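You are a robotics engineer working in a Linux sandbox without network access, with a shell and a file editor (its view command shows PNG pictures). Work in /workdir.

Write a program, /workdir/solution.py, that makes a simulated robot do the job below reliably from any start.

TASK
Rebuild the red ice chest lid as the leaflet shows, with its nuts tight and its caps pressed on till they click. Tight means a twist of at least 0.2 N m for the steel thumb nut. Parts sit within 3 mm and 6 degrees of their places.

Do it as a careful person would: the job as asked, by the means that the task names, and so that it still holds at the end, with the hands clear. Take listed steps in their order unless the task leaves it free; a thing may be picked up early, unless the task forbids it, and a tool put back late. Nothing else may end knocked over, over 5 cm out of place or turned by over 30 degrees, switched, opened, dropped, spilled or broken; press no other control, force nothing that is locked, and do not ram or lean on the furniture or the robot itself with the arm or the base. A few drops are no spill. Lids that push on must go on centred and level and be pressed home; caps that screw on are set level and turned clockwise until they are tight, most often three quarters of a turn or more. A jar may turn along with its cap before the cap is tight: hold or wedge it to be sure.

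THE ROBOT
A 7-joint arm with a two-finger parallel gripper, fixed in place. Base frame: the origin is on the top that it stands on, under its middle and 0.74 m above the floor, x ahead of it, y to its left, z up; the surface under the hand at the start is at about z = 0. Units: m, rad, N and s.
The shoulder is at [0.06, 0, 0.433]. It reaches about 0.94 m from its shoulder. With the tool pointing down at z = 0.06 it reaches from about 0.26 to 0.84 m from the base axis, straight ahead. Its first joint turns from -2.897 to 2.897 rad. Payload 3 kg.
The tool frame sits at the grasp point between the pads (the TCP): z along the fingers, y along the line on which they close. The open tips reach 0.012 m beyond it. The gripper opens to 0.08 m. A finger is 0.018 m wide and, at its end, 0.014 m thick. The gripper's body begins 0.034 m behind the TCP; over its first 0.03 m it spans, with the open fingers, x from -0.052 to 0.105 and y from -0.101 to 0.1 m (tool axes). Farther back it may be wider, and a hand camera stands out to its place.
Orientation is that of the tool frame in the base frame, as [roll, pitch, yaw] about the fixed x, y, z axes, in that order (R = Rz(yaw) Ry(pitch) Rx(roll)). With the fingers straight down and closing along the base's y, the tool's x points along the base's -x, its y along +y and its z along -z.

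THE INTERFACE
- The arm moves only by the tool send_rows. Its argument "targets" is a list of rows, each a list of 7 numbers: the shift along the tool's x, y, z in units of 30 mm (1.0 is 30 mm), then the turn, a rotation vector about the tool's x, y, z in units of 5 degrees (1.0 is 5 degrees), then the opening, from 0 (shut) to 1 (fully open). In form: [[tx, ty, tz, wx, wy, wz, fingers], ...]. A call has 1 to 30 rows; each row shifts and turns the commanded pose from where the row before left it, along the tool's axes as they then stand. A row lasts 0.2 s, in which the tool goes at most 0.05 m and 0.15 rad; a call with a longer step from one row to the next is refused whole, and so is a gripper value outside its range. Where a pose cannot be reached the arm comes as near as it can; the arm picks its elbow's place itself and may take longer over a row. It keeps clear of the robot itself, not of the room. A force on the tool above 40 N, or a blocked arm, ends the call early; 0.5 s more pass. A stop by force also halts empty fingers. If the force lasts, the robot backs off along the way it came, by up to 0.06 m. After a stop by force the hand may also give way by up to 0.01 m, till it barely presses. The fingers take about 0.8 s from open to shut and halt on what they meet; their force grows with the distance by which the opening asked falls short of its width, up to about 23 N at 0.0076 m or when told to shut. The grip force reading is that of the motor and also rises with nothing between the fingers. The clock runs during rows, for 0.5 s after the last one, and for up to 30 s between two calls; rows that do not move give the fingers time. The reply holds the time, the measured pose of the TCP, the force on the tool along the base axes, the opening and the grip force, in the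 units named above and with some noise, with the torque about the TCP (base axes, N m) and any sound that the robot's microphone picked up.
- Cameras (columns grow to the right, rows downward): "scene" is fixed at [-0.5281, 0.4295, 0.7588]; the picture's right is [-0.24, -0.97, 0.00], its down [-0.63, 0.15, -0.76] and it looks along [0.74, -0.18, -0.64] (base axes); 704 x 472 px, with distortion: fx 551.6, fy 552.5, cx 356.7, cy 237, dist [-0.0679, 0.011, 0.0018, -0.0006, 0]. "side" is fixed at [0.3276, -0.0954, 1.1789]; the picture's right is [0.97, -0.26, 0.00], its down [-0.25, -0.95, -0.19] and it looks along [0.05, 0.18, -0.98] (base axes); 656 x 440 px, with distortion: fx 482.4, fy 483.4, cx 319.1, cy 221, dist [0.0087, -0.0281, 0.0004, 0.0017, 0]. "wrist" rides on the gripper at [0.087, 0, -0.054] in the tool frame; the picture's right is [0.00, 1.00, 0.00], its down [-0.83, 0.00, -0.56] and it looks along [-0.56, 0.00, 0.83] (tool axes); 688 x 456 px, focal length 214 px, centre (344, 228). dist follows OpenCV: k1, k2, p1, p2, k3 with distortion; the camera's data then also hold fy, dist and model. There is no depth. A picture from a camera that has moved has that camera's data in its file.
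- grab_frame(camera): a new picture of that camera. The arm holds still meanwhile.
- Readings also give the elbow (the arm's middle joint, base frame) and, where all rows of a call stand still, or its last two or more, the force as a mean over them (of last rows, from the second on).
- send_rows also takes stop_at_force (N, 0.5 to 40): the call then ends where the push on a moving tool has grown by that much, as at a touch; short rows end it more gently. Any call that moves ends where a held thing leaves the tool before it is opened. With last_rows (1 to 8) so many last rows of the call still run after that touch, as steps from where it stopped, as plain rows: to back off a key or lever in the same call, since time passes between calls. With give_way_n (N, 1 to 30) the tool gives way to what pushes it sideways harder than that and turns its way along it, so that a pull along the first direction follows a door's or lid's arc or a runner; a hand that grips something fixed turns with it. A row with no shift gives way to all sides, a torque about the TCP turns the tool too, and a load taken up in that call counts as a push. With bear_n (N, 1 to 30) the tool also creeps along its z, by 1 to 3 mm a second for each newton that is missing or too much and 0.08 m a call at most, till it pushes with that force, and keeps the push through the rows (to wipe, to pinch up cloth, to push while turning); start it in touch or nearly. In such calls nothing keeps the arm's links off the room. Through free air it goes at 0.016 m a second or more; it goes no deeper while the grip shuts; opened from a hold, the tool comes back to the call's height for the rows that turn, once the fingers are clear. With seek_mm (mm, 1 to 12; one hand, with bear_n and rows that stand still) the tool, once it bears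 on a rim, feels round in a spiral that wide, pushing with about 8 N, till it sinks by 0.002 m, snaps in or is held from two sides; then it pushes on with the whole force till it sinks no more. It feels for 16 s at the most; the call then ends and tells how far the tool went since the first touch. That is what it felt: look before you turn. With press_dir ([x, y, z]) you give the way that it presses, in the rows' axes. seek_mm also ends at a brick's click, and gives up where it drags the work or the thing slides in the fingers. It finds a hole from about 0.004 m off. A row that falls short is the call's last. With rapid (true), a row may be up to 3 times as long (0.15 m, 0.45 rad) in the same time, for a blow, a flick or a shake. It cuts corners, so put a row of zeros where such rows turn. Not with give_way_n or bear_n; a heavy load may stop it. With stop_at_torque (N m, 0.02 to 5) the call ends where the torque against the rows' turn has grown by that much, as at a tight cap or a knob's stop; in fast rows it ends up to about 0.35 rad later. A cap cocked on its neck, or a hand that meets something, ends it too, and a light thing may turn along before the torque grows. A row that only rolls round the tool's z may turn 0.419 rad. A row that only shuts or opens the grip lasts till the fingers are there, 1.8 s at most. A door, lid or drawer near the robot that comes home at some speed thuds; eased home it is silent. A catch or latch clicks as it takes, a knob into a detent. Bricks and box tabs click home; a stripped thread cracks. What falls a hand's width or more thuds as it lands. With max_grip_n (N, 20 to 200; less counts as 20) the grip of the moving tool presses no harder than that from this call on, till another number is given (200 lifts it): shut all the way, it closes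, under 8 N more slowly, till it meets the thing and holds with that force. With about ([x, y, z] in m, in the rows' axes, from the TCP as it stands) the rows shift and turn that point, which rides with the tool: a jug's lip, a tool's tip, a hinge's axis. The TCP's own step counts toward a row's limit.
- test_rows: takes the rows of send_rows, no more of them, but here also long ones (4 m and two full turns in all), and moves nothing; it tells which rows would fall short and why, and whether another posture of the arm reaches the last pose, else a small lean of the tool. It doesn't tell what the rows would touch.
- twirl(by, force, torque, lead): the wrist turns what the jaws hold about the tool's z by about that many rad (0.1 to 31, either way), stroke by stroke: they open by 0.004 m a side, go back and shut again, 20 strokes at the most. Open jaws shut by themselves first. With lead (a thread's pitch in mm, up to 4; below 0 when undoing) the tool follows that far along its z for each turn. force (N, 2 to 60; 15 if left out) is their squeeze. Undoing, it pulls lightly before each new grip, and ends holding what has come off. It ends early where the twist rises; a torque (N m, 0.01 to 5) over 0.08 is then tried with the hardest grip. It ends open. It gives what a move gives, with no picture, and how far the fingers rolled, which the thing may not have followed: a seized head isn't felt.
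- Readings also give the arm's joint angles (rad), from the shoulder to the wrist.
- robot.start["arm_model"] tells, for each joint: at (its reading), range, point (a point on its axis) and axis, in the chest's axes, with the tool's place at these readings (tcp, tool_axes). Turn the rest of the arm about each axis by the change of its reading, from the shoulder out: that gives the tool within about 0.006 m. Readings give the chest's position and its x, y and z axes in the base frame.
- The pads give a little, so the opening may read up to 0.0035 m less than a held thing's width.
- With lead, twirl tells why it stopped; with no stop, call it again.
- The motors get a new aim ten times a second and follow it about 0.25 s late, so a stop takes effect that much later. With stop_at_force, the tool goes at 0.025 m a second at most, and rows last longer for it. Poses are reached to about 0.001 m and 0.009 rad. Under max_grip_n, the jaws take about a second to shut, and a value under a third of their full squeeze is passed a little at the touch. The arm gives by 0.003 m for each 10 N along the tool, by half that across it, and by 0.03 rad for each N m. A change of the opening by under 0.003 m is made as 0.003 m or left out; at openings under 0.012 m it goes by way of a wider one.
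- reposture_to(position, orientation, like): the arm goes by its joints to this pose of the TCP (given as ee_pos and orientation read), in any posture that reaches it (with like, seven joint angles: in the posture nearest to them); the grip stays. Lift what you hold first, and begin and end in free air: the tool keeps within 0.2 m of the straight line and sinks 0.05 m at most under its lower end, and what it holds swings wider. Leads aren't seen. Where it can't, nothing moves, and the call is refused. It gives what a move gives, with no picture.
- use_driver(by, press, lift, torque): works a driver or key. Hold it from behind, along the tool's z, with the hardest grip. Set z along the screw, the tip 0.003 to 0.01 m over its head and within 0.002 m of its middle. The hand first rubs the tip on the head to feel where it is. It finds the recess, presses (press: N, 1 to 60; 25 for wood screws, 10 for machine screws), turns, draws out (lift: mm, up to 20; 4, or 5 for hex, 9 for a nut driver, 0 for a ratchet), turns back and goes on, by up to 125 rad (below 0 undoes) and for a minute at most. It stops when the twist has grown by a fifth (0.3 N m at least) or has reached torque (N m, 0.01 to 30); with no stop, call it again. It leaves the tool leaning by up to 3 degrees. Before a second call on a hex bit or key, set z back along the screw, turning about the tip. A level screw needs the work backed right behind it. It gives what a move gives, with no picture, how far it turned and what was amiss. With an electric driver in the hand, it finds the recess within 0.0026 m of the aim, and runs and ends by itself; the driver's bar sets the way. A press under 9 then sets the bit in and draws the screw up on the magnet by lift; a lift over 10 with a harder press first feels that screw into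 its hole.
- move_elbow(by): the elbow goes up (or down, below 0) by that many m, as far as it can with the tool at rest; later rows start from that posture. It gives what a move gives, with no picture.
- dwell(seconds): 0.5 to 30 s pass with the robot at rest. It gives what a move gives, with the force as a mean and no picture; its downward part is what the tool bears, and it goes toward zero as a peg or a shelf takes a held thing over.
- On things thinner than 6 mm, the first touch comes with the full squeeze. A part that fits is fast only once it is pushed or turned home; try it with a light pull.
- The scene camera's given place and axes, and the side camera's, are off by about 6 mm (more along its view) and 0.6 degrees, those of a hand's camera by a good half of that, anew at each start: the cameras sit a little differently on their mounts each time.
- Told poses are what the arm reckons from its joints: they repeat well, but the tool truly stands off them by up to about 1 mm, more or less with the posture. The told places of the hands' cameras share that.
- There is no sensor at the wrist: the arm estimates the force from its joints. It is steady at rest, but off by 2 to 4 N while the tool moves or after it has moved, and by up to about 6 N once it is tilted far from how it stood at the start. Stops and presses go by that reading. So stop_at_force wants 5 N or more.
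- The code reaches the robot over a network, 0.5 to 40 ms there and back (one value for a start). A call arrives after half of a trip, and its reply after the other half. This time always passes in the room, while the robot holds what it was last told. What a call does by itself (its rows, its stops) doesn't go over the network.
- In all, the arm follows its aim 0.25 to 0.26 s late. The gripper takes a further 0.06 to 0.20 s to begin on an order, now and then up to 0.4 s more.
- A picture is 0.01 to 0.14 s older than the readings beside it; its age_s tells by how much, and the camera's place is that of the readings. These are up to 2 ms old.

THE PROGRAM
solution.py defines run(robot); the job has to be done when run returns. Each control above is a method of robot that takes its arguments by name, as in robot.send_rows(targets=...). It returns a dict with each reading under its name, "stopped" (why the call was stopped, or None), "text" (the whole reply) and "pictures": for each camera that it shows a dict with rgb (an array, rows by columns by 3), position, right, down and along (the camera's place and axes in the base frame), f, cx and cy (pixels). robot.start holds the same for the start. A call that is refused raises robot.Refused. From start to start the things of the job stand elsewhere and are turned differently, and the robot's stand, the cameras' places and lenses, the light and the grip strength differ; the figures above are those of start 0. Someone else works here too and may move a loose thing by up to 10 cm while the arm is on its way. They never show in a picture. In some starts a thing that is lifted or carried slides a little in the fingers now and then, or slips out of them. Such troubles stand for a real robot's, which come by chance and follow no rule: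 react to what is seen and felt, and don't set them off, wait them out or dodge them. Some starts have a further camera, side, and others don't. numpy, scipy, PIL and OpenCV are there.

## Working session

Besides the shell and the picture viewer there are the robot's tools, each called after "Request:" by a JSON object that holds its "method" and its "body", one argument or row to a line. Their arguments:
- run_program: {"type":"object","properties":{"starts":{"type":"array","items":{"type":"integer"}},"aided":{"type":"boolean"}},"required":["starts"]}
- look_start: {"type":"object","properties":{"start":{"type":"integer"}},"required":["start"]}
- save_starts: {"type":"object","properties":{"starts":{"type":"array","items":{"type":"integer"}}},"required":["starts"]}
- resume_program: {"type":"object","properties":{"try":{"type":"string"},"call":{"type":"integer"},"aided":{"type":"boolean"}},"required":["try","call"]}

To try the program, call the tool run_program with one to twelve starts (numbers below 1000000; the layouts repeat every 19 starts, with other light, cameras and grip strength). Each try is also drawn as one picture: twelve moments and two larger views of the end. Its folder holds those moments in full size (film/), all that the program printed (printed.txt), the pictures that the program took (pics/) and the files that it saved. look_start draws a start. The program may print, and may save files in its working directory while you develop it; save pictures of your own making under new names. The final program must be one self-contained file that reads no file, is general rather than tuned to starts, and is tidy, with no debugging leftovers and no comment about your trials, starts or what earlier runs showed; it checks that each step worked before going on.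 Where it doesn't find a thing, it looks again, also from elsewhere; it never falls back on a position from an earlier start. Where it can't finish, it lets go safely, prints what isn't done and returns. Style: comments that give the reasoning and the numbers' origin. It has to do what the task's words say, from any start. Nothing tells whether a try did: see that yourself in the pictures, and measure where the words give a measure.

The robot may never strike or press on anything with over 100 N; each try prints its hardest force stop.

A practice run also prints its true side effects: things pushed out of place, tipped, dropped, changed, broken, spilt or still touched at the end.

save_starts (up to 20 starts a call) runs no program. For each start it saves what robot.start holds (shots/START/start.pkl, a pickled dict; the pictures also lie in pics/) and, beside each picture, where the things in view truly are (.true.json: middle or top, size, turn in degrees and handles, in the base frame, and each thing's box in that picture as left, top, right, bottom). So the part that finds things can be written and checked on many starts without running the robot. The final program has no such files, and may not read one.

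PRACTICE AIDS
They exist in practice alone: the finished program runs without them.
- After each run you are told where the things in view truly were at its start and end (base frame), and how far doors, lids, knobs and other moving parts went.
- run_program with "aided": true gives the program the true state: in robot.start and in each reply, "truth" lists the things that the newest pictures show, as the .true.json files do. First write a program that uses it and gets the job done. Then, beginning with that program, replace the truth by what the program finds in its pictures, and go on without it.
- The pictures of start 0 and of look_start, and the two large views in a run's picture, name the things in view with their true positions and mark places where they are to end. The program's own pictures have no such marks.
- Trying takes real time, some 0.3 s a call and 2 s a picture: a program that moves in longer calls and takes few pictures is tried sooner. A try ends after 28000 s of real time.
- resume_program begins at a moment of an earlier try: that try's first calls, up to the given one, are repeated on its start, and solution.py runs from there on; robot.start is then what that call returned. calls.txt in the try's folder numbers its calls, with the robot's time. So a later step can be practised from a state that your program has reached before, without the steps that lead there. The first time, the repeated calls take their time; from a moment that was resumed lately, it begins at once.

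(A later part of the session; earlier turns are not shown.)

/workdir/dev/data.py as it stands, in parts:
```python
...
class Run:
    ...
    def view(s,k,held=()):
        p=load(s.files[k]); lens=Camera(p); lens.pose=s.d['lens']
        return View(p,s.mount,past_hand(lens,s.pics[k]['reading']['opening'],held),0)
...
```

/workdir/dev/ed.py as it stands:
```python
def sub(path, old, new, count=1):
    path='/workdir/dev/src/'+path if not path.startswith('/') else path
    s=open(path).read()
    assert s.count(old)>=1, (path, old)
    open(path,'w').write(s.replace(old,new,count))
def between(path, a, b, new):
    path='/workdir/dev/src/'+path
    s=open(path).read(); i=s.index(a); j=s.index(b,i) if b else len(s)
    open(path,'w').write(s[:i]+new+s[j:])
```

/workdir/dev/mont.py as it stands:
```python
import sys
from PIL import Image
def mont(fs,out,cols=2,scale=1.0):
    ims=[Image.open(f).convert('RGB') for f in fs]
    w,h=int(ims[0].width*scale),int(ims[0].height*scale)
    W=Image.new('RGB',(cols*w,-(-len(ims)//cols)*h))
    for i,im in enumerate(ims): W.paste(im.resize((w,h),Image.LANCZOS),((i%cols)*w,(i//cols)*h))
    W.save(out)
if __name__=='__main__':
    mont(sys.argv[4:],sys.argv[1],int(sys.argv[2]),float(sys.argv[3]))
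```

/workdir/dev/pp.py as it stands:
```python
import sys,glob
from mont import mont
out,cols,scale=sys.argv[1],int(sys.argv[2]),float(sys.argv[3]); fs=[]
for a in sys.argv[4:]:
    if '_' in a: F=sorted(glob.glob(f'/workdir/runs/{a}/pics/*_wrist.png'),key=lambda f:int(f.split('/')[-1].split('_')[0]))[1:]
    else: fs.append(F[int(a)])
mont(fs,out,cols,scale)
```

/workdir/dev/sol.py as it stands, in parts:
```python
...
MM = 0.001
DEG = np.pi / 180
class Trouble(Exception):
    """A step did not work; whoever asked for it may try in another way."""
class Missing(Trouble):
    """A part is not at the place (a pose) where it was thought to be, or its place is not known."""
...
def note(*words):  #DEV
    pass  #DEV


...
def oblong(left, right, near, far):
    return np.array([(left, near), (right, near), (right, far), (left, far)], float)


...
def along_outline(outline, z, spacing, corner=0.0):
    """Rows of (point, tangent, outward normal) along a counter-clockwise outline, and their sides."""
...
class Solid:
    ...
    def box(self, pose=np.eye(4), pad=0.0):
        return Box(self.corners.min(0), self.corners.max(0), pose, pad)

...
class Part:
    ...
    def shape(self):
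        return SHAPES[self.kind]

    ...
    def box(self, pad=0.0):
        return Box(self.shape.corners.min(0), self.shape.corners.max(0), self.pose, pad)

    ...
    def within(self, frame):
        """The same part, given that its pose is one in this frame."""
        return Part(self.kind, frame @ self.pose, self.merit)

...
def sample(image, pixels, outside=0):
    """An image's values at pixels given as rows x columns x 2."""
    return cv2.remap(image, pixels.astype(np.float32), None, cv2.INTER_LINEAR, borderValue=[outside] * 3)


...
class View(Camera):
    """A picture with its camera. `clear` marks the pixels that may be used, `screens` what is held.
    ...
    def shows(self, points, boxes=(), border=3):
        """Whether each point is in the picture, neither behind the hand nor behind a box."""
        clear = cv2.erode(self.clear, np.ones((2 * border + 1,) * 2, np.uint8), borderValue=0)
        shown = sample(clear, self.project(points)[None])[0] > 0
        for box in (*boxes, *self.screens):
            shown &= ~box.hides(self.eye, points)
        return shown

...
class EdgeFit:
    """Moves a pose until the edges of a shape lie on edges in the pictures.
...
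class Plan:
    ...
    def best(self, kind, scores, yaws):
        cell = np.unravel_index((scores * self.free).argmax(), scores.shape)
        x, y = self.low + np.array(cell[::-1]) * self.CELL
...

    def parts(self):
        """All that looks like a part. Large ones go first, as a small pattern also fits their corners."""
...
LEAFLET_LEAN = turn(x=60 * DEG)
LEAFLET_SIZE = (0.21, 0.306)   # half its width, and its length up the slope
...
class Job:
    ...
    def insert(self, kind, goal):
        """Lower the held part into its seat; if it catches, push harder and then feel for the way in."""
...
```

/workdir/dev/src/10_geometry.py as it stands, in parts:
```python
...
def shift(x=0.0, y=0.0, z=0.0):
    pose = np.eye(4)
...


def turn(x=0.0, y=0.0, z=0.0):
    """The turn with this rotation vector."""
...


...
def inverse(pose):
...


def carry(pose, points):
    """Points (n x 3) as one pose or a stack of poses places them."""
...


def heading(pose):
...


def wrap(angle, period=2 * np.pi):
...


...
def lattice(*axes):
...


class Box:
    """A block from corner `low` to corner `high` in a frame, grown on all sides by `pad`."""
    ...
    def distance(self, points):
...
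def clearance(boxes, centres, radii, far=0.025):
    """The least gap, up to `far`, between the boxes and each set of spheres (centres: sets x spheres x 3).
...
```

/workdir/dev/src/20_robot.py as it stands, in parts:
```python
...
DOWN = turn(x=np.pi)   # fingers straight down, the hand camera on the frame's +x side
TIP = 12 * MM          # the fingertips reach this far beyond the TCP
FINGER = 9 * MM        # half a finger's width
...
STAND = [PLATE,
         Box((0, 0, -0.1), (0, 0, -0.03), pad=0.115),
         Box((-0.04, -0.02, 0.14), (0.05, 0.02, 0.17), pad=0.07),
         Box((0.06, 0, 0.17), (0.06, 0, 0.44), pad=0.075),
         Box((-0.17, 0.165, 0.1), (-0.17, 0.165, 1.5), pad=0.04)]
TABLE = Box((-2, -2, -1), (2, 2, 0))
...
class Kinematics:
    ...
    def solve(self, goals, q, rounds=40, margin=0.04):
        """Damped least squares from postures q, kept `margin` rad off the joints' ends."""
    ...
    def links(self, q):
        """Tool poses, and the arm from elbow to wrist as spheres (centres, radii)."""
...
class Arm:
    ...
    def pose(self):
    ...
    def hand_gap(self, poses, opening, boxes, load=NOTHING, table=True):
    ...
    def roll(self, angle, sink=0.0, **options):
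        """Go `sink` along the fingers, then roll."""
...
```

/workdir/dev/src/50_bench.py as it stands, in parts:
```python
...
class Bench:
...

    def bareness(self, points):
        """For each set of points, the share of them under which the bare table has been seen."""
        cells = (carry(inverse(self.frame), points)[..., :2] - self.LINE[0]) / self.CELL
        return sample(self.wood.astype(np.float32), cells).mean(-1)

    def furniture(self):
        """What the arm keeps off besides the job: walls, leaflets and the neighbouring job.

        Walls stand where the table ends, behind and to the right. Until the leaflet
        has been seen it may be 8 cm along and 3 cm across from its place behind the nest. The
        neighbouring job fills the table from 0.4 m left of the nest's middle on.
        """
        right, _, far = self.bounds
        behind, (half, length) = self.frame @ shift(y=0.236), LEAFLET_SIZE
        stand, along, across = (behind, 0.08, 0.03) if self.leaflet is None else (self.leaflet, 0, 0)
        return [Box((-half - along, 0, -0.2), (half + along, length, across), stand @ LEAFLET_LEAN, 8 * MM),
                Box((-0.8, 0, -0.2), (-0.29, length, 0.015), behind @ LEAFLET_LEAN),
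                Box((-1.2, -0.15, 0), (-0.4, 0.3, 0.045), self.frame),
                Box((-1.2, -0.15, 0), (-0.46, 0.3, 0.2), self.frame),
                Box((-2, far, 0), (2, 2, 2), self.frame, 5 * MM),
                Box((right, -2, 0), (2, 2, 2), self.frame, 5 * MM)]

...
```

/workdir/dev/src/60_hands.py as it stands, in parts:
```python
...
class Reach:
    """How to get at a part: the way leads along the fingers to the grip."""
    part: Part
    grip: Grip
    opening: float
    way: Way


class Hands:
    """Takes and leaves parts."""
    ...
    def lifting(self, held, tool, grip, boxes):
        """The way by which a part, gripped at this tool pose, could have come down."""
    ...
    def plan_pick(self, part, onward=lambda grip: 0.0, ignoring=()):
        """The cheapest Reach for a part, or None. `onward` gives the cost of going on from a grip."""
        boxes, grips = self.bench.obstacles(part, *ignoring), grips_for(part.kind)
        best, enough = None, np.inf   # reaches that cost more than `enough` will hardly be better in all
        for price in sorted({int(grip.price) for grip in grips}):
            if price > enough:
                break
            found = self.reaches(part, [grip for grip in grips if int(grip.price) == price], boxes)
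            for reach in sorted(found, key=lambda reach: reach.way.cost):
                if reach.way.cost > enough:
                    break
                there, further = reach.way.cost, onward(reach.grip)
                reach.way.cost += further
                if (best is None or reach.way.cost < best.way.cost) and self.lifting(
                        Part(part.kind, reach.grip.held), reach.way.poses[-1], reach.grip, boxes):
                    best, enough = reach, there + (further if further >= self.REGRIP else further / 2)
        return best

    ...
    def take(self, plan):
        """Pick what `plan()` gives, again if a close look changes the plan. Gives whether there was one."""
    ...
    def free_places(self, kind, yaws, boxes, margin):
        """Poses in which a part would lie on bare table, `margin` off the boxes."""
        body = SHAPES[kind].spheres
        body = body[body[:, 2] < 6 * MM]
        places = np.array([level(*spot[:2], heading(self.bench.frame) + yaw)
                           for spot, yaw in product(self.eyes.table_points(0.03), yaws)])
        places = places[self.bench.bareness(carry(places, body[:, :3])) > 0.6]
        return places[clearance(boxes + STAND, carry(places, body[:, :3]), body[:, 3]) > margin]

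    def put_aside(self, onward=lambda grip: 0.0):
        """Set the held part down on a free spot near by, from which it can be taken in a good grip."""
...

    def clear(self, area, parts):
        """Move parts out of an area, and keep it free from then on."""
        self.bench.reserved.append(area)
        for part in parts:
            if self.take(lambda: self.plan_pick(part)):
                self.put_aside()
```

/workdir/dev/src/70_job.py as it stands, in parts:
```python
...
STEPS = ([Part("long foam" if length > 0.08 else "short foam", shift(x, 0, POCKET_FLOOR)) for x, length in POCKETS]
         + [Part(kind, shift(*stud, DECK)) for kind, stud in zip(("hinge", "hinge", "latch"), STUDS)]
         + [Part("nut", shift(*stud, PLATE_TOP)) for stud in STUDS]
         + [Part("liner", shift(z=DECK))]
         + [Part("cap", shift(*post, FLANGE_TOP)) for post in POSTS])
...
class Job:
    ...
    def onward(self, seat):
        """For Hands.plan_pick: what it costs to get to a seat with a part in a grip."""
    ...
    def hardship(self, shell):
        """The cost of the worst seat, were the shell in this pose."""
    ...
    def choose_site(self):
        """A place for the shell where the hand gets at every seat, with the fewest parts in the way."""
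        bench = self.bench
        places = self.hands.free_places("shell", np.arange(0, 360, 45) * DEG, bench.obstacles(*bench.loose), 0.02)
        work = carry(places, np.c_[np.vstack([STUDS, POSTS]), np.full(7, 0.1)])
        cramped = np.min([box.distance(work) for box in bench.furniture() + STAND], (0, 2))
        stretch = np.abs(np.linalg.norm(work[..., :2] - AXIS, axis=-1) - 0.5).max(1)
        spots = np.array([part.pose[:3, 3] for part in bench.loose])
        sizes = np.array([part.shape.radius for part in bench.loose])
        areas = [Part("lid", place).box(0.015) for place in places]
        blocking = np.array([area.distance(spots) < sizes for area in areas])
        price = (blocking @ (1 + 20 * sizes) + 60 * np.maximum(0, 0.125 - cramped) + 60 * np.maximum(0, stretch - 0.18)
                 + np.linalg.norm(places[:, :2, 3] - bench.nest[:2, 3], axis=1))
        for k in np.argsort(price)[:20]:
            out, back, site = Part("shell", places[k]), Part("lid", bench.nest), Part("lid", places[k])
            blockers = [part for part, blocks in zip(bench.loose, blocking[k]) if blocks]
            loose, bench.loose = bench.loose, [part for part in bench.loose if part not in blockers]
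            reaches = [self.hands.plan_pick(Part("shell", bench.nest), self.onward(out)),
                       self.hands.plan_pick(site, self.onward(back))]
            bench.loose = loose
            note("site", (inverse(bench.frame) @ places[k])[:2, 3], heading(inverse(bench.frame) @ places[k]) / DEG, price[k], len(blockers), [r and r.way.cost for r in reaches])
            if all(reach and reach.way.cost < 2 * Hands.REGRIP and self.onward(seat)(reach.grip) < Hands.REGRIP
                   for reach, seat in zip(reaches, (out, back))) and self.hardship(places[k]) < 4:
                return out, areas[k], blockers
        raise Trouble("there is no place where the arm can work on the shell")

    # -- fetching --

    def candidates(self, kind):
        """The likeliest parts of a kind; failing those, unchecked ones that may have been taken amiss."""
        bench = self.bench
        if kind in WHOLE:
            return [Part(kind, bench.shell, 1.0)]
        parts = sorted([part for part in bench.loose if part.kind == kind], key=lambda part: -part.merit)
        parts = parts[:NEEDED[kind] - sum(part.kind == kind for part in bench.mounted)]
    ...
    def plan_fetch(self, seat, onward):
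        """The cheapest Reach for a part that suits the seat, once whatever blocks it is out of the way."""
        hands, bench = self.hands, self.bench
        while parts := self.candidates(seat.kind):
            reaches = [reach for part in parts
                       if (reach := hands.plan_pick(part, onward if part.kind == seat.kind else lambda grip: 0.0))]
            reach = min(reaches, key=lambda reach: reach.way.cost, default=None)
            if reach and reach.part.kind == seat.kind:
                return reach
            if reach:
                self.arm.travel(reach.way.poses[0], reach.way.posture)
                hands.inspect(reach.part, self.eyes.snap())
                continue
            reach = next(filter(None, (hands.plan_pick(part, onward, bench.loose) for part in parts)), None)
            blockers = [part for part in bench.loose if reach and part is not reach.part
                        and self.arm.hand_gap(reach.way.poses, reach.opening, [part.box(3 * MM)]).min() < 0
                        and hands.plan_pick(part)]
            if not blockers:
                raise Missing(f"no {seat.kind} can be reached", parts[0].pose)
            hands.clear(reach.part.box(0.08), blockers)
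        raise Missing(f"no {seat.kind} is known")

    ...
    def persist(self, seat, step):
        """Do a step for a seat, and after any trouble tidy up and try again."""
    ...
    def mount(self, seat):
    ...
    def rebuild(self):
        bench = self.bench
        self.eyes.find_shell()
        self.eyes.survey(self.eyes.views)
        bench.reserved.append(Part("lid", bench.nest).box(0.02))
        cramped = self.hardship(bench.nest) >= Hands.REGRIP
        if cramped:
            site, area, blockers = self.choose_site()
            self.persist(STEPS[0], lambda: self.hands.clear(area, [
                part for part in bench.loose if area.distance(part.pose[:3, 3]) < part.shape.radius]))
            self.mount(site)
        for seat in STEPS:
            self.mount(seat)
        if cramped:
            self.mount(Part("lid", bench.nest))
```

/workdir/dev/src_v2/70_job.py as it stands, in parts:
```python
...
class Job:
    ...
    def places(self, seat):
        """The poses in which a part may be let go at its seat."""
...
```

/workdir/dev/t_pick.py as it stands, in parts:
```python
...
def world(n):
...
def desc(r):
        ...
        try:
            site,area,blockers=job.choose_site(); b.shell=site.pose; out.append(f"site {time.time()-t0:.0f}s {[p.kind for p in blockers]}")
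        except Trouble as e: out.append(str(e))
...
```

```bash
cd /workdir; ls shots/2/pics shots/13/pics runs/017_start40 | head -40; grep -h "survey" runs/017_start40/log.txt | cut -c1-900 | head -2; python3 - <<'P'
import cv2,numpy as np,glob
fs=[f for n in (2,13) for f in sorted(glob.glob(f'shots/{n}/pics/*.png')) if 'wrist' not in f]
ims=[cv2.resize(cv2.imread(f),(880,590)) for f in fs]
while len(ims)<4: ims.append(ims[0]*0)
cv2.imwrite('/tmp/m.png',np.vstack([np.hstack(ims[:2]),np.hstack(ims[2:4])])); print(fs)
P
```

```text
runs/017_start40:
calls.txt
film
film.png
log.txt
pics
printed.txt
solution.py
state.pkl

shots/13/pics:
000_scene.json
000_scene.png
000_scene.true.json
000_side.json
000_side.png
000_side.true.json
000_wrist.json
000_wrist.png
000_wrist.true.json

shots/2/pics:
000_scene.json
000_scene.png
000_scene.true.json
000_side.json
000_side.png
000_side.true.json
000_wrist.json
000_wrist.png
000_wrist.true.json
# survey 13 [('liner', [0.288, 0.189], 0.7), ('long foam', [0.609, -0.004], 0.9), ('short foam', [0.432, 0.165], 0.89), ('long foam', [0.533, 0.09], 0.89), ('short foam', [0.723, -0.148], 0.84), ('latch', [0.651, -0.203], 0.79), ('hinge', [0.683, -0.313], 0.77), ('hinge', [0.894, -0.017], 0.7), ('nut', [0.674, -0.057], 0.81), ('nut', [0.595, -0.165], 0.81), ('nut', [0.541, -0.269], 0.77), ('cap', [0.741, -0.346], 0.75), ('cap', [0.48, -0.462], 0.73), ('cap', [0.449, -0.308], 0.71), ('cap', [0.428, -0.247], 0.65)]
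# survey 8 [('liner', [0.289, 0.191], 0.73), ('long foam', [0.336, -0.263], 0.87), ('hinge', [0.681, -0.312], 0.79), ('hinge', [0.896, -0.018], 0.7), ('latch', [0.651, -0.203], 0.58), ('cap', [0.741, -0.346], 0.79), ('nut', [0.674, -0.06], 0.75), ('nut', [0.539, -0.27], 0.72), ('cap', [0.48, -0.462], 0.71), ('cap', [0.428, -0.247], 0.67), ('cap', [0.449, -0.31], 0.66), ('nut', [0.595, -0.165], 0.56)]
['shots/2/pics/000_scene.png', 'shots/2/pics/000_side.png', 'shots/13/pics/000_scene.png', 'shots/13/pics/000_side.png']
```

View /tmp/m.png

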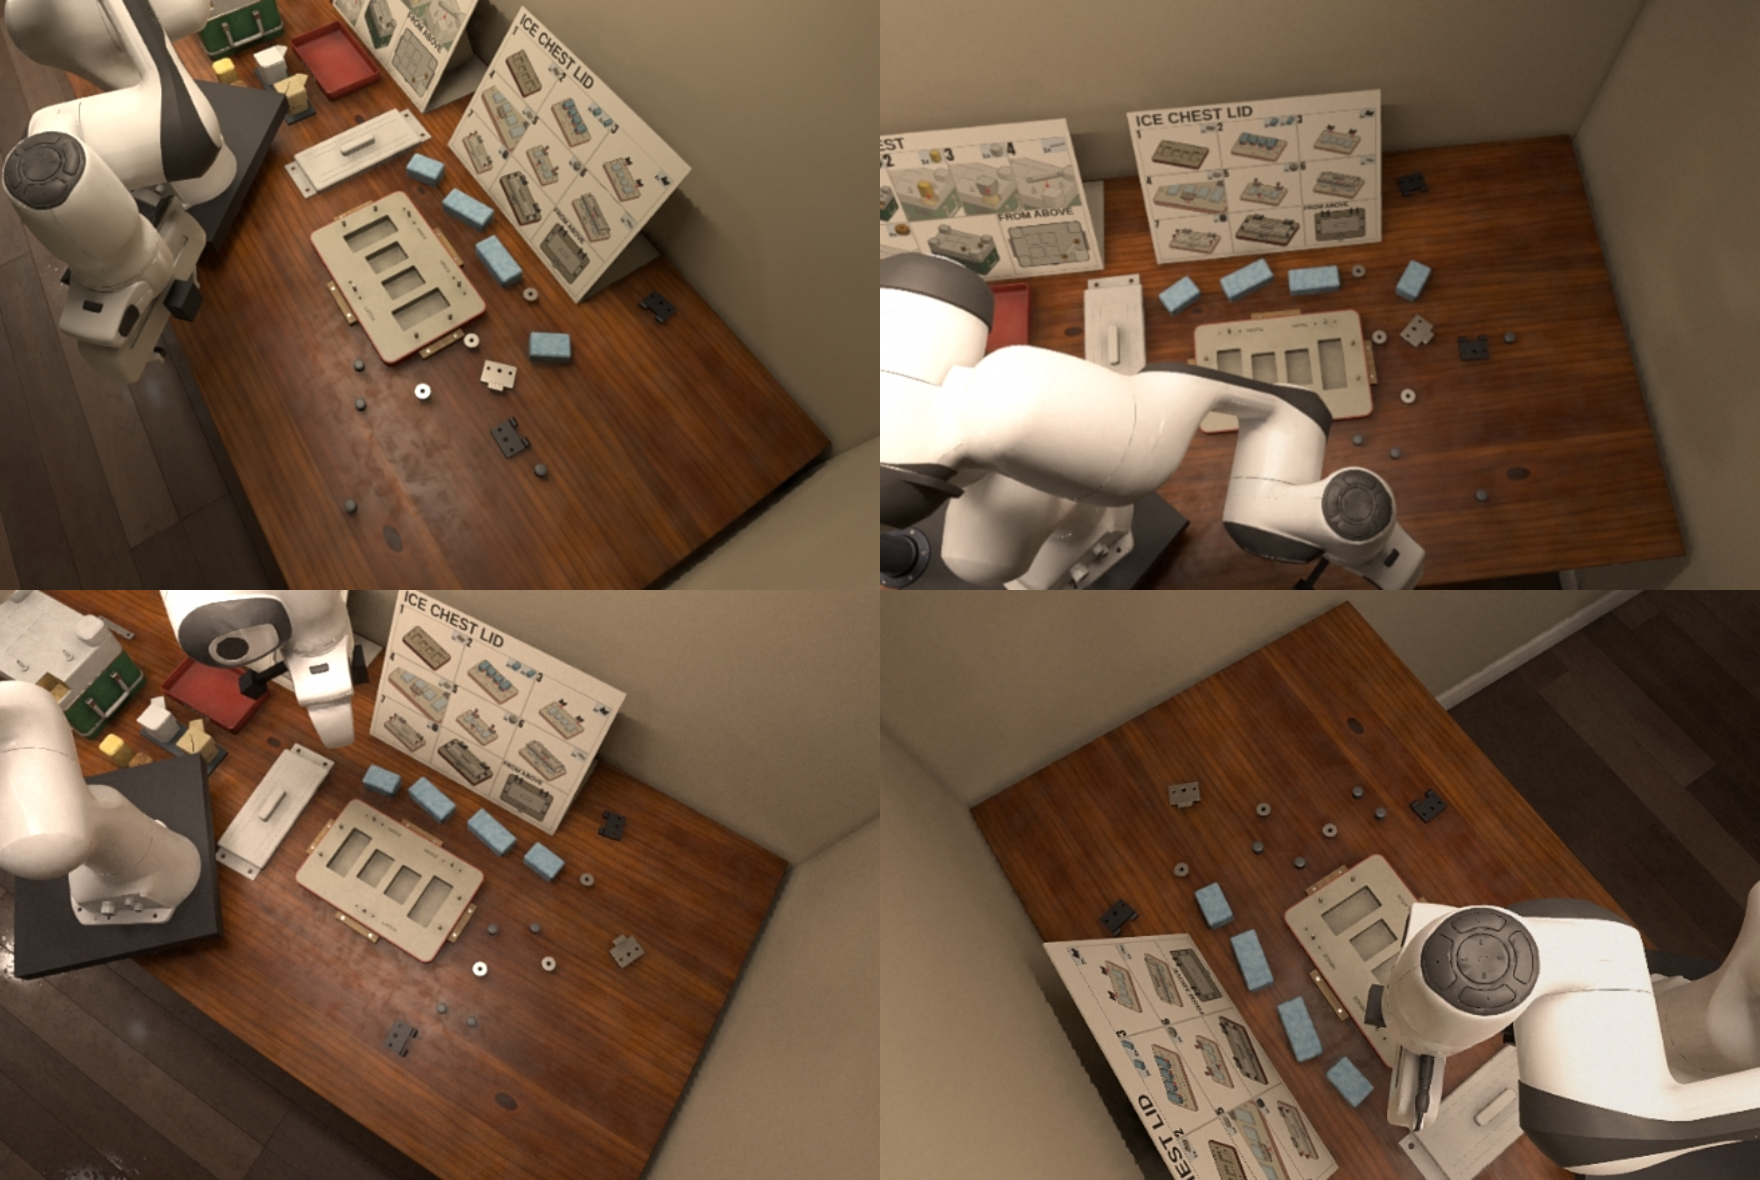

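```bash
cd /workdir/dev; cat > /tmp/l2.py <<'E'
import sys; sys.path.insert(0,'/workdir/dev')
from t_pick import *
for n in (2,8,11,13,14,15,16,5,7,12):
    job=world(n); b=job.bench; pics=job.arm.robot.start['pictures']; out=[]
    for c in ('scene','side'):
        if c not in pics: continue
        v=View(pics[c])
        # align camera by the shell
        fit=max((EdgeFit([v],b.shell_edges,shift(z=z)@b.shell,(0.02,0.02,0.004,0.005,0.005,2*DEG),bright=True) for z in (-0.008,0,0.008)),key=lambda f:f.support)
        v.pose=b.shell@inverse(fit.pose)@v.pose
        half,length=LEAFLET_SIZE
        rows=along_outline(oblong(-half,half,0,length),0,0.012)[0]@LEAFLET_LEAN[:3,:3].T
        f=max((EdgeFit([v],lambda view,pose: rows[view.shows(carry(pose,rows[:,0]),STAND)],b.frame@shift(x,0.236),(0.03,0.02,0,0,0,2*DEG),bright=True) for x in (-0.05,0,0.05)),key=lambda f:f.count)
        L=inverse(b.frame)@f.pose
        out.append(f"{c} shell {fit.support:.2f} leaf {L[:2,3].round(3).tolist()} {L[0,3]:.3f} {L[1,3]:.3f} {heading(L)/DEG:.1f} sup {f.support:.2f} n {f.count}")
    print(n,out)
E
python3 /tmp/l2.py; ls /workdir/runs/017_start40/pics | wc -l; python3 pp.py /tmp/m.png 4 0.62 017_start40 5 6 7 8 9 10 11 12
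```

```text
2 ['scene shell 0.99 leaf [-0.004, 0.237] -0.004 0.237 0.3 sup 0.71 n 87', 'side shell 0.76 leaf [0.0, 0.235] 0.000 0.235 0.1 sup 0.71 n 87']
8 ['scene shell 0.99 leaf [0.002, 0.234] 0.002 0.234 -0.4 sup 0.54 n 66', 'side shell 1.00 leaf [0.0, 0.238] 0.000 0.238 -0.0 sup 0.74 n 53']
11 ['scene shell 0.97 leaf [0.001, 0.233] 0.001 0.233 -0.1 sup 0.73 n 89', 'side shell 0.99 leaf [-0.001, 0.233] -0.001 0.233 -0.2 sup 0.68 n 73']
13 ['scene shell 1.00 leaf [-0.0, 0.235] -0.000 0.235 0.6 sup 0.66 n 77', 'side shell 0.63 leaf [-0.0, 0.232] -0.000 0.232 -0.2 sup 0.78 n 70']
14 ['scene shell 0.99 leaf [-0.012, 0.239] -0.012 0.239 0.2 sup 0.66 n 80', 'side shell 0.86 leaf [-0.017, 0.239] -0.017 0.239 0.5 sup 0.90 n 98']
15 ['scene shell 1.00 leaf [0.024, 0.218] 0.024 0.218 0.3 sup 0.87 n 106', 'side shell 0.85 leaf [0.022, 0.223] 0.022 0.223 0.6 sup 0.64 n 61']
16 ['scene shell 0.98 leaf [0.001, 0.233] 0.001 0.233 1.0 sup 0.62 n 53', 'side shell 0.94 leaf [-0.0, 0.233] -0.000 0.233 -0.1 sup 1.00 n 122']
5 ['scene shell 1.00 leaf [-0.002, 0.238] -0.002 0.238 0.5 sup 0.75 n 89', 'side shell 0.73 leaf [0.001, 0.232] 0.001 0.232 0.3 sup 0.41 n 31']
7 ['scene shell 1.00 leaf [-0.001, 0.234] -0.001 0.234 -0.3 sup 0.82 n 71', 'side shell 0.99 leaf [-0.002, 0.231] -0.002 0.231 0.2 sup 0.70 n 86']
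12 ['scene shell 0.98 leaf [-0.002, 0.238] -0.002 0.238 0.1 sup 0.64 n 68', 'side shell 0.85 leaf [-0.002, 0.236] -0.002 0.236 0.2 sup 1.00 n 122']
94
```

View /tmp/m.png

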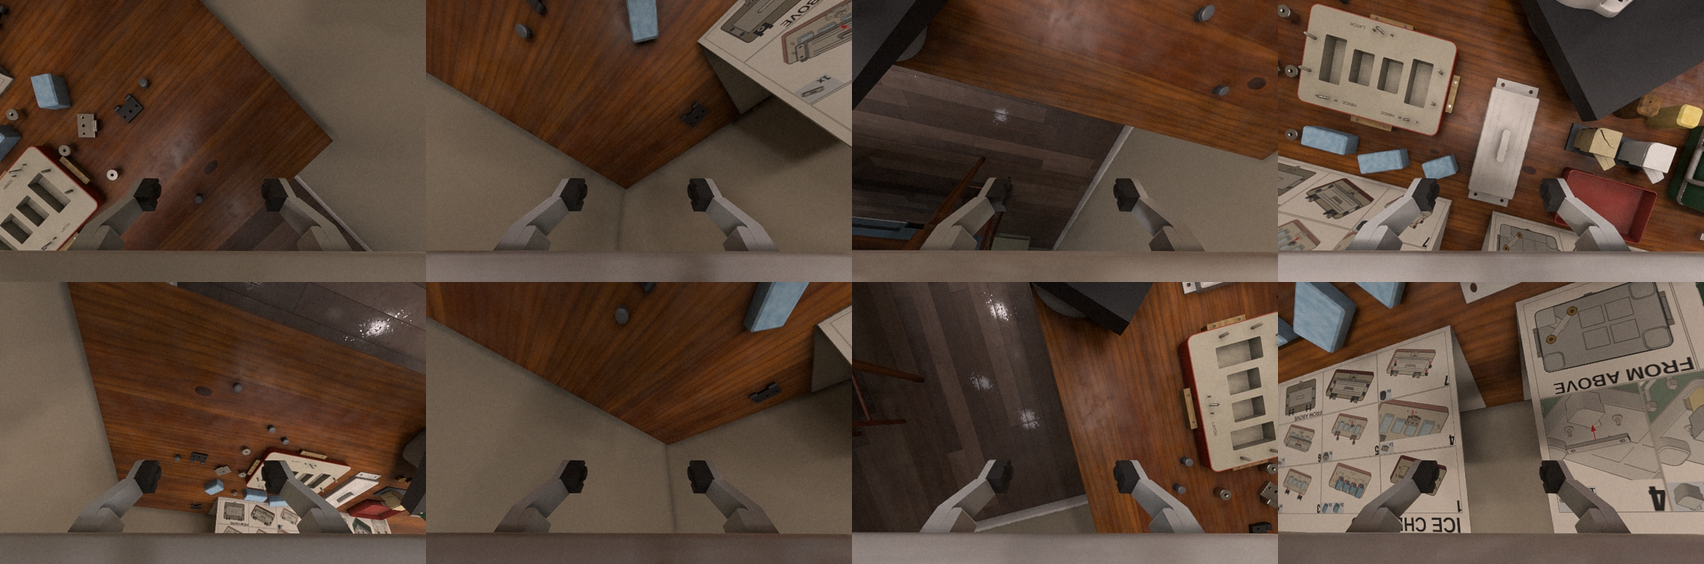

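```bash
cd /workdir/dev; cat > /tmp/l3.py <<'E'
import sys; sys.path.insert(0,'/workdir/dev')
from t_pick import *
rng=np.random.default_rng(0)
for n in (2,13):
    job=world(n); b=job.bench; arm=job.arm; K=arm.kinematics
    p=max([p for p in b.loose if p.kind=='hinge'],key=lambda p:(inverse(b.frame)@p.pose)[1,3])
    P=inverse(b.frame)@p.pose
    print(n,P[:2,3]*1e3,heading(P)/DEG)
    half,length=LEAFLET_SIZE
    boxes=[Box((-half,0,-0.003),(half,length,0),b.leaflet@LEAFLET_LEAN,3*MM),Box((-2,0.43,0),(2,2,2),b.frame,0)]
    for mode in ('touch','behind','grip'):
        N=30000
        yaw=rng.uniform(0,2*np.pi,N); tilt=rng.uniform(-20,65,N)*DEG; roll=rng.uniform(-35,35,N)*DEG
        T=np.array([turn(z=a)@DOWN@turn(y=t)@turn(x=r) for a,t,r in zip(yaw,tilt,roll)])
        o=0.0 if mode!='grip' else 0.07
        corners=lattice((-FINGER,FINGER),(-o/2-0.014,o/2+0.014),(TIP,))
        C=carry(T,corners); low=C[np.arange(N),C[...,2].argmin(1)]
        if mode=='touch':
            xy=np.c_[rng.uniform(-0.018,0.018,N),rng.uniform(-0.007,0.012,N),np.full(N,0.008)]
            T[:,:3,3]=carry(p.pose,xy)-low
        elif mode=='behind':
            a=rng.uniform(0,2*np.pi,N); xy=np.c_[0.05*np.cos(a),0.05*np.sin(a),np.full(N,0.002)]
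            T[:,:3,3]=carry(p.pose,xy); T[:,2,3]=0.002-low[:,2]
        else:
            xy=np.c_[rng.uniform(-0.02,0.02,N),rng.uniform(-0.012,0.02,N),np.full(N,0.0015)]
            T[:,:3,3]=carry(p.pose,xy); T[:,2,3]=0.0015-low[:,2]
        g=arm.hand_gap(T,o,boxes,table=False); ok=(g>0)&(arm.hand_gap(T,o,[])>-0.0005); idx=np.flatnonzero(ok)[:2500]
        seeds=np.array([K.seeds(T[i]) for i in idx]); own=np.repeat(idx,7)
        q,good=K.solve(T[own],seeds.reshape(-1,7),50)
        poses,cs,rs=K.links(q[good]); gg=np.minimum(clearance(boxes+[TABLE],cs,rs),g[own[good]])
        print(mode,ok.sum(),'ik',len(set(own[good])),'free',len(set(own[good][gg>0])))
        for k in np.argsort(-gg)[:7]:
            i=own[good][k]; print('   gap %.0f'%(gg[k]*1e3),'yaw',round(wrap(yaw[i]-heading(b.frame))/DEG),'tilt',round(tilt[i]/DEG),'roll',round(roll[i]/DEG),'xy',(xy[i,:2]*1e3).round(),'bench',carry(inverse(b.frame),[T[i,:3,3]])[0]*1e3,q[good][k])
E
OMP_NUM_THREADS=1 python3 /tmp/l3.py
```

```text
2 [286.23 360.32] -169.99999999999997
touch 1341 ik 13 free 11
   gap 4 yaw -14 tilt 3 roll 32 xy [7. 9.] bench [289.77 353.73  26.1 ] [-0.39  1.69  0.76  0.72 -0.67  0.44 -2.17]
   gap 4 yaw -14 tilt 3 roll 32 xy [7. 9.] bench [289.77 353.73  26.1 ] [-0.39  1.69  0.76  0.72 -0.67  0.44 -2.17]
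   gap 4 yaw -14 tilt 3 roll 32 xy [7. 9.] bench [289.77 353.73  26.1 ] [-0.39  1.68  0.75  0.72 -0.65  0.44 -2.18]
   gap 3 yaw 173 tilt 3 roll -31 xy [ 2. 12.] bench [278.53 355.43  25.84] [-0.34  1.69  0.74  0.63 -0.39  0.62  0.71]
   gap 3 yaw 173 tilt 3 roll -31 xy [ 2. 12.] bench [278.53 355.43  25.84] [-0.34  1.69  0.74  0.63 -0.39  0.62  0.71]
   gap 3 yaw 173 tilt 3 roll -31 xy [ 2. 12.] bench [278.53 355.43  25.84] [-0.34  1.69  0.74  0.63 -0.39  0.62  0.71]
   gap 3 yaw -3 tilt -2 roll 32 xy [13.  6.] bench [266.7  358.09  25.96] [-0.41  1.69  0.84  0.72 -0.51  0.62 -2.48]
behind 2121 ik 74 free 73
   gap 25 yaw -23 tilt -3 roll 28 xy [-13.  48.] bench [307.1  314.89  19.63] [-0.49  1.69  0.84  0.76 -0.79  0.55 -1.98]
   gap 25 yaw -3 tilt 4 roll 24 xy [-11.  49.] bench [305.73 314.28  19.23] [-0.4   1.68  0.74  0.65 -0.59  0.66 -2.43]
   gap 25 yaw -3 tilt 4 roll 24 xy [-11.  49.] bench [305.73 314.28  19.23] [-0.39  1.66  0.68  0.66 -0.51  0.64 -2.45]
   gap 25 yaw -3 tilt 4 roll 24 xy [-11.  49.] bench [305.73 314.28  19.23] [-0.41  1.69  0.78  0.65 -0.64  0.67 -2.42]
   gap 25 yaw -4 tilt -2 roll 27 xy [-11.  49.] bench [305.16 314.04  19.39] [-0.28  1.69  0.5   0.49 -0.08  0.75 -2.63]
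   gap 25 yaw -4 tilt -2 roll 27 xy [-11.  49.] bench [305.16 314.04  19.39] [-0.28  1.69  0.5   0.49 -0.08  0.75 -2.63]
   gap 25 yaw -23 tilt -3 roll 28 xy [-13.  48.] bench [307.1  314.89  19.63] [-0.46  1.65  0.75  0.77 -0.67  0.52 -2.02]
grip 2021 ik 110 free 107
   gap 20 yaw -3 tilt 1 roll 33 xy [-4. 19.] bench [293.01 342.6   38.55] [-0.27  1.54  0.4   0.75  0.18  0.54 -2.77]
   gap 20 yaw -3 tilt 1 roll 33 xy [-4. 19.] bench [293.01 342.6   38.55] [-0.46  1.69  0.88  0.73 -0.57  0.59 -2.51]
   gap 20 yaw -3 tilt 1 roll 33 xy [-4. 19.] bench [293.01 342.6   38.55] [-0.45  1.67  0.85  0.73 -0.52  0.58 -2.52]
   gap 20 yaw -3 tilt 1 roll 33 xy [-4. 19.] bench [293.01 342.6   38.55] [-0.46  1.69  0.88  0.73 -0.57  0.59 -2.51]
   gap 18 yaw -3 tilt 1 roll 33 xy [-4. 19.] bench [293.01 342.6   38.55] [-0.01  1.53 -0.17  0.69  0.94  0.67 -2.99]
   gap 18 yaw -2 tilt -5 roll 34 xy [ 6. 16.] bench [283.25 343.97  39.51] [-0.44  1.69  0.88  0.68 -0.43  0.69 -2.57]
   gap 18 yaw -2 tilt -5 roll 34 xy [ 6. 16.] bench [283.25 343.97  39.51] [-0.28  1.56  0.43  0.7   0.2   0.67 -2.77]
13 [305.07 316.69] 103.0
touch 7948 ik 230 free 227
   gap 25 yaw -19 tilt -8 roll 28 xy [-8.  4.] bench [298.96 316.52  26.27] [-0.29  1.5   0.35  0.82  0.15  0.54 -2.41]
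   gap 25 yaw -19 tilt -8 roll 28 xy [-8.  4.] bench [298.96 316.52  26.27] [-0.49  1.65  0.82  0.79 -0.6   0.6  -2.13]
   gap 25 yaw -8 tilt 9 roll 29 xy [ 3. -3.] bench [314.16 326.19  26.53] [-0.42  1.67  0.73  0.71 -0.69  0.47 -2.31]
   gap 25 yaw -8 tilt 9 roll 29 xy [ 3. -3.] bench [314.16 326.19  26.53] [-0.43  1.69  0.77  0.71 -0.74  0.48 -2.3 ]
   gap 25 yaw -8 tilt 9 roll 29 xy [ 3. -3.] bench [314.16 326.19  26.53] [-0.4   1.66  0.69  0.72 -0.63  0.46 -2.33]
   gap 25 yaw -20 tilt -11 roll 30 xy [-15.  -0.] bench [305.81 309.88  26.75] [-0.32  1.53  0.4   0.78  0.16  0.58 -2.43]
   gap 25 yaw -20 tilt -11 roll 30 xy [-15.  -0.] bench [305.81 309.88  26.75] [-0.51  1.68  0.87  0.75 -0.57  0.63 -2.17]
behind 6437 ik 276 free 274
   gap 25 yaw -32 tilt 0 roll 16 xy [-49.   9.] bench [307.05 266.73  17.41] [-0.6   1.6   0.87  0.93 -1.13  0.73 -1.58]
   gap 25 yaw -32 tilt 19 roll 26 xy [-49.  -7.] bench [323.36 270.16  20.94] [-0.33  1.42  0.24  1.01 -1.03  0.27 -1.28]
   gap 25 yaw -25 tilt -19 roll 24 xy [-43.  25.] bench [290.09 268.99  20.64] [-0.41  1.41  0.4   1.    0.2   0.63 -2.37]
   gap 25 yaw -25 tilt -19 roll 24 xy [-43.  25.] bench [290.09 268.99  20.64] [-0.66  1.59  0.85  0.98 -0.54  0.67 -2.06]
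   gap 25 yaw -25 tilt -19 roll 24 xy [-43.  25.] bench [290.09 268.99  20.64] [-0.05  1.39 -0.22  0.94  1.02  0.81 -2.64]
   gap 25 yaw -25 tilt -19 roll 24 xy [-43.  25.] bench [290.09 268.99  20.64] [-0.72  1.69  1.02  0.96 -0.79  0.74 -1.98]
   gap 25 yaw -25 tilt -19 roll 24 xy [-43.  25.] bench [290.09 268.99  20.64] [ 0.15  1.49 -0.65  0.92  1.48  0.99 -2.7 ]
grip 8506 ik 300 free 299
   gap 25 yaw -6 tilt 3 roll 29 xy [  3. -11.] bench [315.02 321.6   35.86] [-0.4   1.67  0.75  0.64 -0.5   0.63 -2.46]
   gap 25 yaw -19 tilt -9 roll 29 xy [-18.   6.] bench [303.73 297.85  36.91] [-0.35  1.43  0.38  0.96  0.17  0.5  -2.47]
   gap 25 yaw -3 tilt 3 roll 33 xy [-16.  -8.] bench [316.74 302.95  38.89] [-0.56  1.63  0.83  0.86 -0.54  0.52 -2.54]
   gap 25 yaw -3 tilt 3 roll 33 xy [-16.  -8.] bench [316.74 302.95  38.89] [-0.06  1.46 -0.15  0.82  0.98  0.63 -3.11]
   gap 25 yaw -3 tilt 3 roll 33 xy [-16.  -8.] bench [316.74 302.95  38.89] [ 0.16  1.57 -0.69  0.79  1.58  0.83 -3.17]
   gap 25 yaw -6 tilt 3 roll 29 xy [  3. -11.] bench [315.02 321.6   35.86] [-0.41  1.69  0.8   0.63 -0.57  0.64 -2.44]
   gap 25 yaw -6 tilt 3 roll 29 xy [  3. -11.] bench [315.02 321.6   35.86] [-0.41  1.69  0.8   0.63 -0.57  0.64 -2.44]
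```

```bash
cd /workdir/dev && python3 - <<'P'
from ed import *
sub('60_hands.py','''    opening: float
    way: Way
''','''    opening: float
    way: Way
    lift: Way = None   # the way by which the part could have come down
''')
sub('60_hands.py','''                if (best is None or reach.way.cost < best.way.cost) and self.lifting(
                        Part(part.kind, reach.grip.held), reach.way.poses[-1], reach.grip, boxes):
                    best,''','''                if best is None or reach.way.cost < best.way.cost:
                    reach.lift = self.lifting(Part(part.kind, reach.grip.held), reach.way.poses[-1], reach.grip, boxes)
                if reach.lift:
                    best,''')
sub('60_hands.py','''        places = places[self.bench.bareness(carry(places, body[:, :3])) > 0.6]
''','''        places = places[self.bench.is_table(carry(places, body[:, :3]))]
''')
between('50_bench.py','    def bareness','    def furniture','''    def is_table(self, points):
        """For each set of points, whether all are over the table and most have been seen bare."""
        local = carry(inverse(self.frame), points)[..., :2]
        bare = sample(self.wood.astype(np.float32), (local - self.LINE[0]) / self.CELL)
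        return (bare.mean(-1) > 0.6) & (local[..., 1].min(-1) > self.bounds[1] + 0.01)

''')
between('60_hands.py','    def clear(self, area, parts)',None,'''    def clear(self, areas, parts):
        """Move parts out of the way, to places outside the areas."""
        kept = self.bench.reserved
        self.bench.reserved = kept + areas
        try:
            for part in parts:
                if self.take(lambda: self.plan_pick(part)):
                    self.put_aside()
        finally:
            self.bench.reserved = kept

    def make_way(self, reach):
        """Move the parts that block a Reach or the lift after it; gives whether there were any."""
        body = Part(reach.part.kind, reach.grip.held)
        lift = np.concatenate([np.linspace(a, b, 8) for a, b in zip(reach.lift.poses, reach.lift.poses[1:])])
        blockers = [part for part in self.bench.loose if part is not reach.part and min(
            self.arm.hand_gap(reach.way.poses, reach.opening, [part.box(3 * MM)], table=False).min(),
            self.arm.hand_gap(lift, reach.grip.width, [part.box(3 * MM)], body.spheres, table=False).min()) < 0]
        blockers = [part for part in blockers if self.plan_pick(part)]
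        self.clear([body.within(pose).box(0.06) for pose in reach.lift.poses], blockers)
        return bool(blockers)


''')
between('70_job.py','''            reach = next(filter(None''','''        raise Missing(f"no {seat.kind} is known")''','''            reach = next(filter(None, (hands.plan_pick(part, onward, bench.loose) for part in parts)), None)
            if not (reach and hands.make_way(reach)):
                raise Missing(f"no {seat.kind} can be reached", parts[0].pose)
''')
between('70_job.py','''        for k in np.argsort(price)[:20]''','    # -- fetching','''        loose, bench.loose = bench.loose, []
        try:
            for k in np.argsort(price)[:20]:
                moves = (("shell", bench.nest, places[k]), ("lid", places[k], bench.nest))
                reaches = (self.hands.plan_pick(Part(kind, start), self.onward(Part(kind, end))) for kind, start, end in moves)
                note("site", (inverse(bench.frame) @ places[k])[:2, 3], heading(inverse(bench.frame) @ places[k]) / DEG, price[k], blocking[k].sum())
                if all(reach and reach.way.cost < Hands.REGRIP for reach in reaches) and self.hardship(places[k]) < 4:
                    return Part("shell", places[k])
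        finally:
            bench.loose = loose
        raise Trouble("there is no place where the arm can work on the shell")

''')
sub('70_job.py','''        areas = [Part("lid", place).box(0.015) for place in places]
        blocking = np.array([area.distance(spots) < sizes for area in areas])''','''        blocking = np.array([Part("shell", place).box(0.015).distance(spots) < sizes for place in places])''')
between('70_job.py','''            site, area, blockers = self.choose_site()''','''            self.mount(site)''','''            site = self.choose_site()
            area = site.box(0.015)
            bench.reserved.append(area)
            self.persist(STEPS[0], lambda: self.hands.clear([], [
                part for part in bench.loose if area.distance(part.pose[:3, 3]) < part.shape.radius]))
''')
sub('/workdir/dev/t_pick.py','''site,area,blockers=job.choose_site(); b.shell=site.pose; out.append(f"site {time.time()-t0:.0f}s {[p.kind for p in blockers]}")''','''site=job.choose_site(); sh=Part("shell",b.shell); r=job.hands.plan_pick(sh,job.onward(site)); r2=job.hands.plan_pick(sh,job.onward(site),b.loose); out.append(f"site {time.time()-t0:.0f}s {r and desc(r)} | {desc(r2)} lift {carry(inverse(b.shell),r2.lift.poses[:,:3,3]).round(3).tolist()}")
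            b.shell=site.pose; l=b.loose; b.loose=[]; r=job.hands.plan_pick(Part("lid",b.shell),job.onward(Part("lid",b.nest))); b.loose=l; out.append(desc(r))''')
sub('/workdir/dev/t_pick.py','LEAF={','LEAF={14:(-0.015,0.335,0),15:(0.023,0.317,0),')
P
cd .. && bash dev/build.sh && cd dev && (OMP_NUM_THREADS=1 timeout 570 python3 t_pick.py 9 10 11 12 13 14 15 16 17 18 > /tmp/p1.txt 2>&1 & OMP_NUM_THREADS=1 timeout 570 python3 t_pick.py 3 5 6 7 > /tmp/p2.txt 2>&1; wait; cat /tmp/p1.txt /tmp/p2.txt)
```

```text
9
     hardship 2.5 3s
     long foam r=0.50 cost=4.9 price=3.0 lean=20 span=51/41 q3=0.5 q5=0.1 q6=-0.2 1s
     long foam r=0.44 cost=4.4 price=2.7 lean=20 span=51/41 q3=-0.2 q5=2.4 q6=0.2 1s
     latch r=0.71 cost=3.2 price=1.5 lean=0 span=48/48 q3=0.4 q5=-0.5 q6=0.8 1s
     !!nut@[-0.05 -0.17] r=0.13 ignoring: None
10
     hardship 0.8 3s
     long foam r=0.77 cost=4.7 price=3.6 lean=32 span=51/41 q3=0.3 q5=0.3 q6=1.0 0s
11
     hardship 0.8 3s
     long foam r=0.49 cost=3.6 price=2.7 lean=20 span=51/41 q3=0.5 q5=0.0 q6=-0.2 1s
12
     hardship 2.5 3s
     !!cap@[-0.03 -0.14] r=0.17 ignoring: None
13
     hardship 0.8 3s
     !!hinge@[0.3  0.32] r=0.82 ignoring: None
     latch r=0.82 cost=3.3 price=1.8 lean=30 span=52/52 q3=-0.4 q5=-0.2 q6=0.5 1s
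14
     hardship 0.8 3s
15
     hardship 0.8 3s
     short foam r=0.82 cost=3.0 price=2.7 lean=20 span=51/41 q3=0.1 q5=0.0 q6=0.4 1s
     long foam r=0.48 cost=3.6 price=2.7 lean=20 span=51/41 q3=0.5 q5=0.1 q6=-0.2 0s
16
     hardship 2.4 3s
     latch r=0.70 cost=4.5 price=3.2 lean=30 span=48/48 q3=-0.0 q5=1.4 q6=0.4 1s
17
     hardship 0.8 2s
     nut r=0.81 cost=9.6 price=1.4 lean=15 span=24/24 q3=0.0 q5=0.0 q6=0.5 1s
     nut r=0.73 cost=10.4 price=1.4 lean=15 span=24/24 q3=0.2 q5=0.1 q6=0.7 0s
18
     hardship 0.9 2s
     cap r=0.71 cost=3.0 price=2.1 lean=43 span=18/18 q3=0.6 q5=0.4 q6=0.6 0s
3
     hardship 8.0 1s
     site [ 0.42 -0.05] -90.00000000000001 5.614693155768341 3
     site [ 0.42 -0.08] -90.00000000000001 5.6196221503164985 3
     site [ 0.42 -0.11] -90.00000000000001 5.626566800491242 3
     site [ 0.42 -0.05] 90.0 5.817419667185778 3
     site [0.42 0.16] 90.0 5.901347757033339 3
     site [0.42 0.16] -90.00000000000001 5.901347757033345 3
     site [ 0.42 -0.14] -90.00000000000001 5.949819032115272 3
     site [0.42 0.22] 135.0 6.273282808312497 2
     site [ 0.48 -0.2 ] 90.0 6.339242086027389 1
     site [ 0.48 -0.2 ] -90.00000000000001 6.339242086027396 1
     site [ 0.42 -0.08] 90.0 6.4289614770290395 3
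     site [ 0.42 -0.17] -90.00000000000001 6.541288235475563 3
     site [0.39 0.19] -90.00000000000001 6.545488483934908 3
     site [0.42 0.01] 90.0 6.853207984484758 4
     site [0.42 0.01] -90.00000000000001 6.853207984484765 4
     site [ 0.42 -0.02] 90.0 6.8539216133626395 4
     site [ 0.42 -0.02] -90.00000000000001 6.853921613362647 4
     site [ 0.42 -0.11] 90.0 6.8817513932489085 3
     site [ 0.42 -0.2 ] -90.00000000000001 6.971421285969987 3
     site [0.45 0.19] 90.0 7.004893764099541 1
     there is no place where the arm can work on the shell
     short foam r=0.46 cost=3.2 price=2.5 lean=27 span=46/41 q3=0.8 q5=0.1 q6=-0.0 1s
     latch r=0.32 cost=8.2 price=0.0 lean=0 span=52/52 q3=0.0 q5=-0.0 q6=-0.1 2s
     nut r=0.18 cost=9.2 price=0.0 lean=0 span=24/24 q3=0.2 q5=-2.5 q6=0.1 1s
     liner r=0.40 cost=11.8 price=2.6 lean=43 span=17/17 q3=0.8 q5=-0.2 q6=0.9 0s
5
     hardship 8.0 1s
     site [0.42 0.16] 89.99999999999999 3.286269526422715 2
     site [0.42 0.16] -90.00000000000001 3.286269526422715 2
     site [0.42 0.19] 89.99999999999999 3.717520012407937 2
     site [0.42 0.19] -90.00000000000001 3.717520012407937 2
     site [0.45 0.16] 89.99999999999999 3.872456493658047 1
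     site [0.45 0.16] -90.00000000000001 3.8724564936580532 1
     site [ 0.42 -0.14] -90.00000000000001 3.9556109203847307 2
     site [ 0.42 -0.2 ] 89.99999999999999 3.9672083158041294 2
     site [0.42 0.19] 135.0 4.266100568130756 1
     site [0.42 0.22] 135.0 4.278993112097154 1
     site [ 0.42 -0.17] 89.99999999999999 4.285307616570421 2
     site [ 0.42 -0.17] -90.00000000000001 4.2921292661578985 2
     site [0.42 0.19] -45.000000000000014 4.308526975001943 1
     site [0.42 0.22] -45.000000000000014 4.321419518968348 1
     site [ 0.42 -0.14] 89.99999999999999 4.436020232758862 2
     site [ 0.42 -0.2 ] -90.00000000000001 4.461078022530475 2
     site [0.45 0.19] 89.99999999999999 4.800910536465734 1
     site [0.45 0.19] -90.00000000000001 4.800910536465734 1
     site [0.39 0.19] -90.00000000000001 4.866744883204259 3
     site [0.36 0.19] -90.00000000000001 4.899844097849024 3
     there is no place where the arm can work on the shell
     long foam r=0.37 cost=3.0 price=1.7 lean=15 span=41/41 q3=0.5 q5=0.2 q6=0.1 2s
     long foam r=0.41 cost=5.3 price=3.6 lean=10 span=70/41 q3=0.0 q5=-0.0 q6=-0.3 1s
     latch r=0.41 cost=8.1 price=0.0 lean=0 span=52/52 q3=-0.0 q5=-0.0 q6=0.0 2s
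     nut r=0.12 cost=10.3 price=2.1 lean=43 span=24/24 q3=-0.1 q5=-0.1 q6=0.6 0s
     liner r=0.32 cost=8.4 price=0.0 lean=0 span=17/17 q3=-0.0 q5=0.0 q6=-0.1 1s
6
     hardship 8.0 3s
     site [ 0.45 -0.11] -90.00000000000001 5.39716753408439 1
     site 7s shell r=0.22 cost=1.2 price=0.0 lean=0 span=16/16 q3=0.1 q5=-2.3 q6=0.0 | shell r=0.22 cost=1.2 price=0.0 lean=0 span=16/16 q3=0.1 q5=-2.3 q6=0.0 lift [[0.0, 0.0, 0.076], [0.0, 0.0, 0.026]]
     lid r=0.37 cost=1.2 price=0.0 lean=0 span=17/17 q3=0.0 q5=0.0 q6=0.1
     nut r=0.18 cost=10.2 price=2.1 lean=43 span=24/24 q3=-0.0 q5=-0.0 q6=0.8 1s
     !!nut@[ 0.37 -0.12] r=0.29 ignoring: None
7
     hardship 8.0 1s
     site [ 0.39 -0.17] 90.0 2.911605349808304 2
     site 6s shell r=0.20 cost=1.2 price=0.0 lean=0 span=16/16 q3=0.1 q5=-2.4 q6=0.1 | shell r=0.20 cost=1.2 price=0.0 lean=0 span=16/16 q3=0.1 q5=-2.4 q6=0.1 lift [[0.0, 0.0, 0.076], [0.0, 0.0, 0.026]]
     lid r=0.40 cost=1.2 price=0.0 lean=0 span=17/17 q3=-0.0 q5=0.0 q6=0.1
     !!nut@[ 0.41 -0.07] r=0.44 ignoring: None
     !!nut@[ 0.33 -0.07] r=0.36 ignoring: None
```

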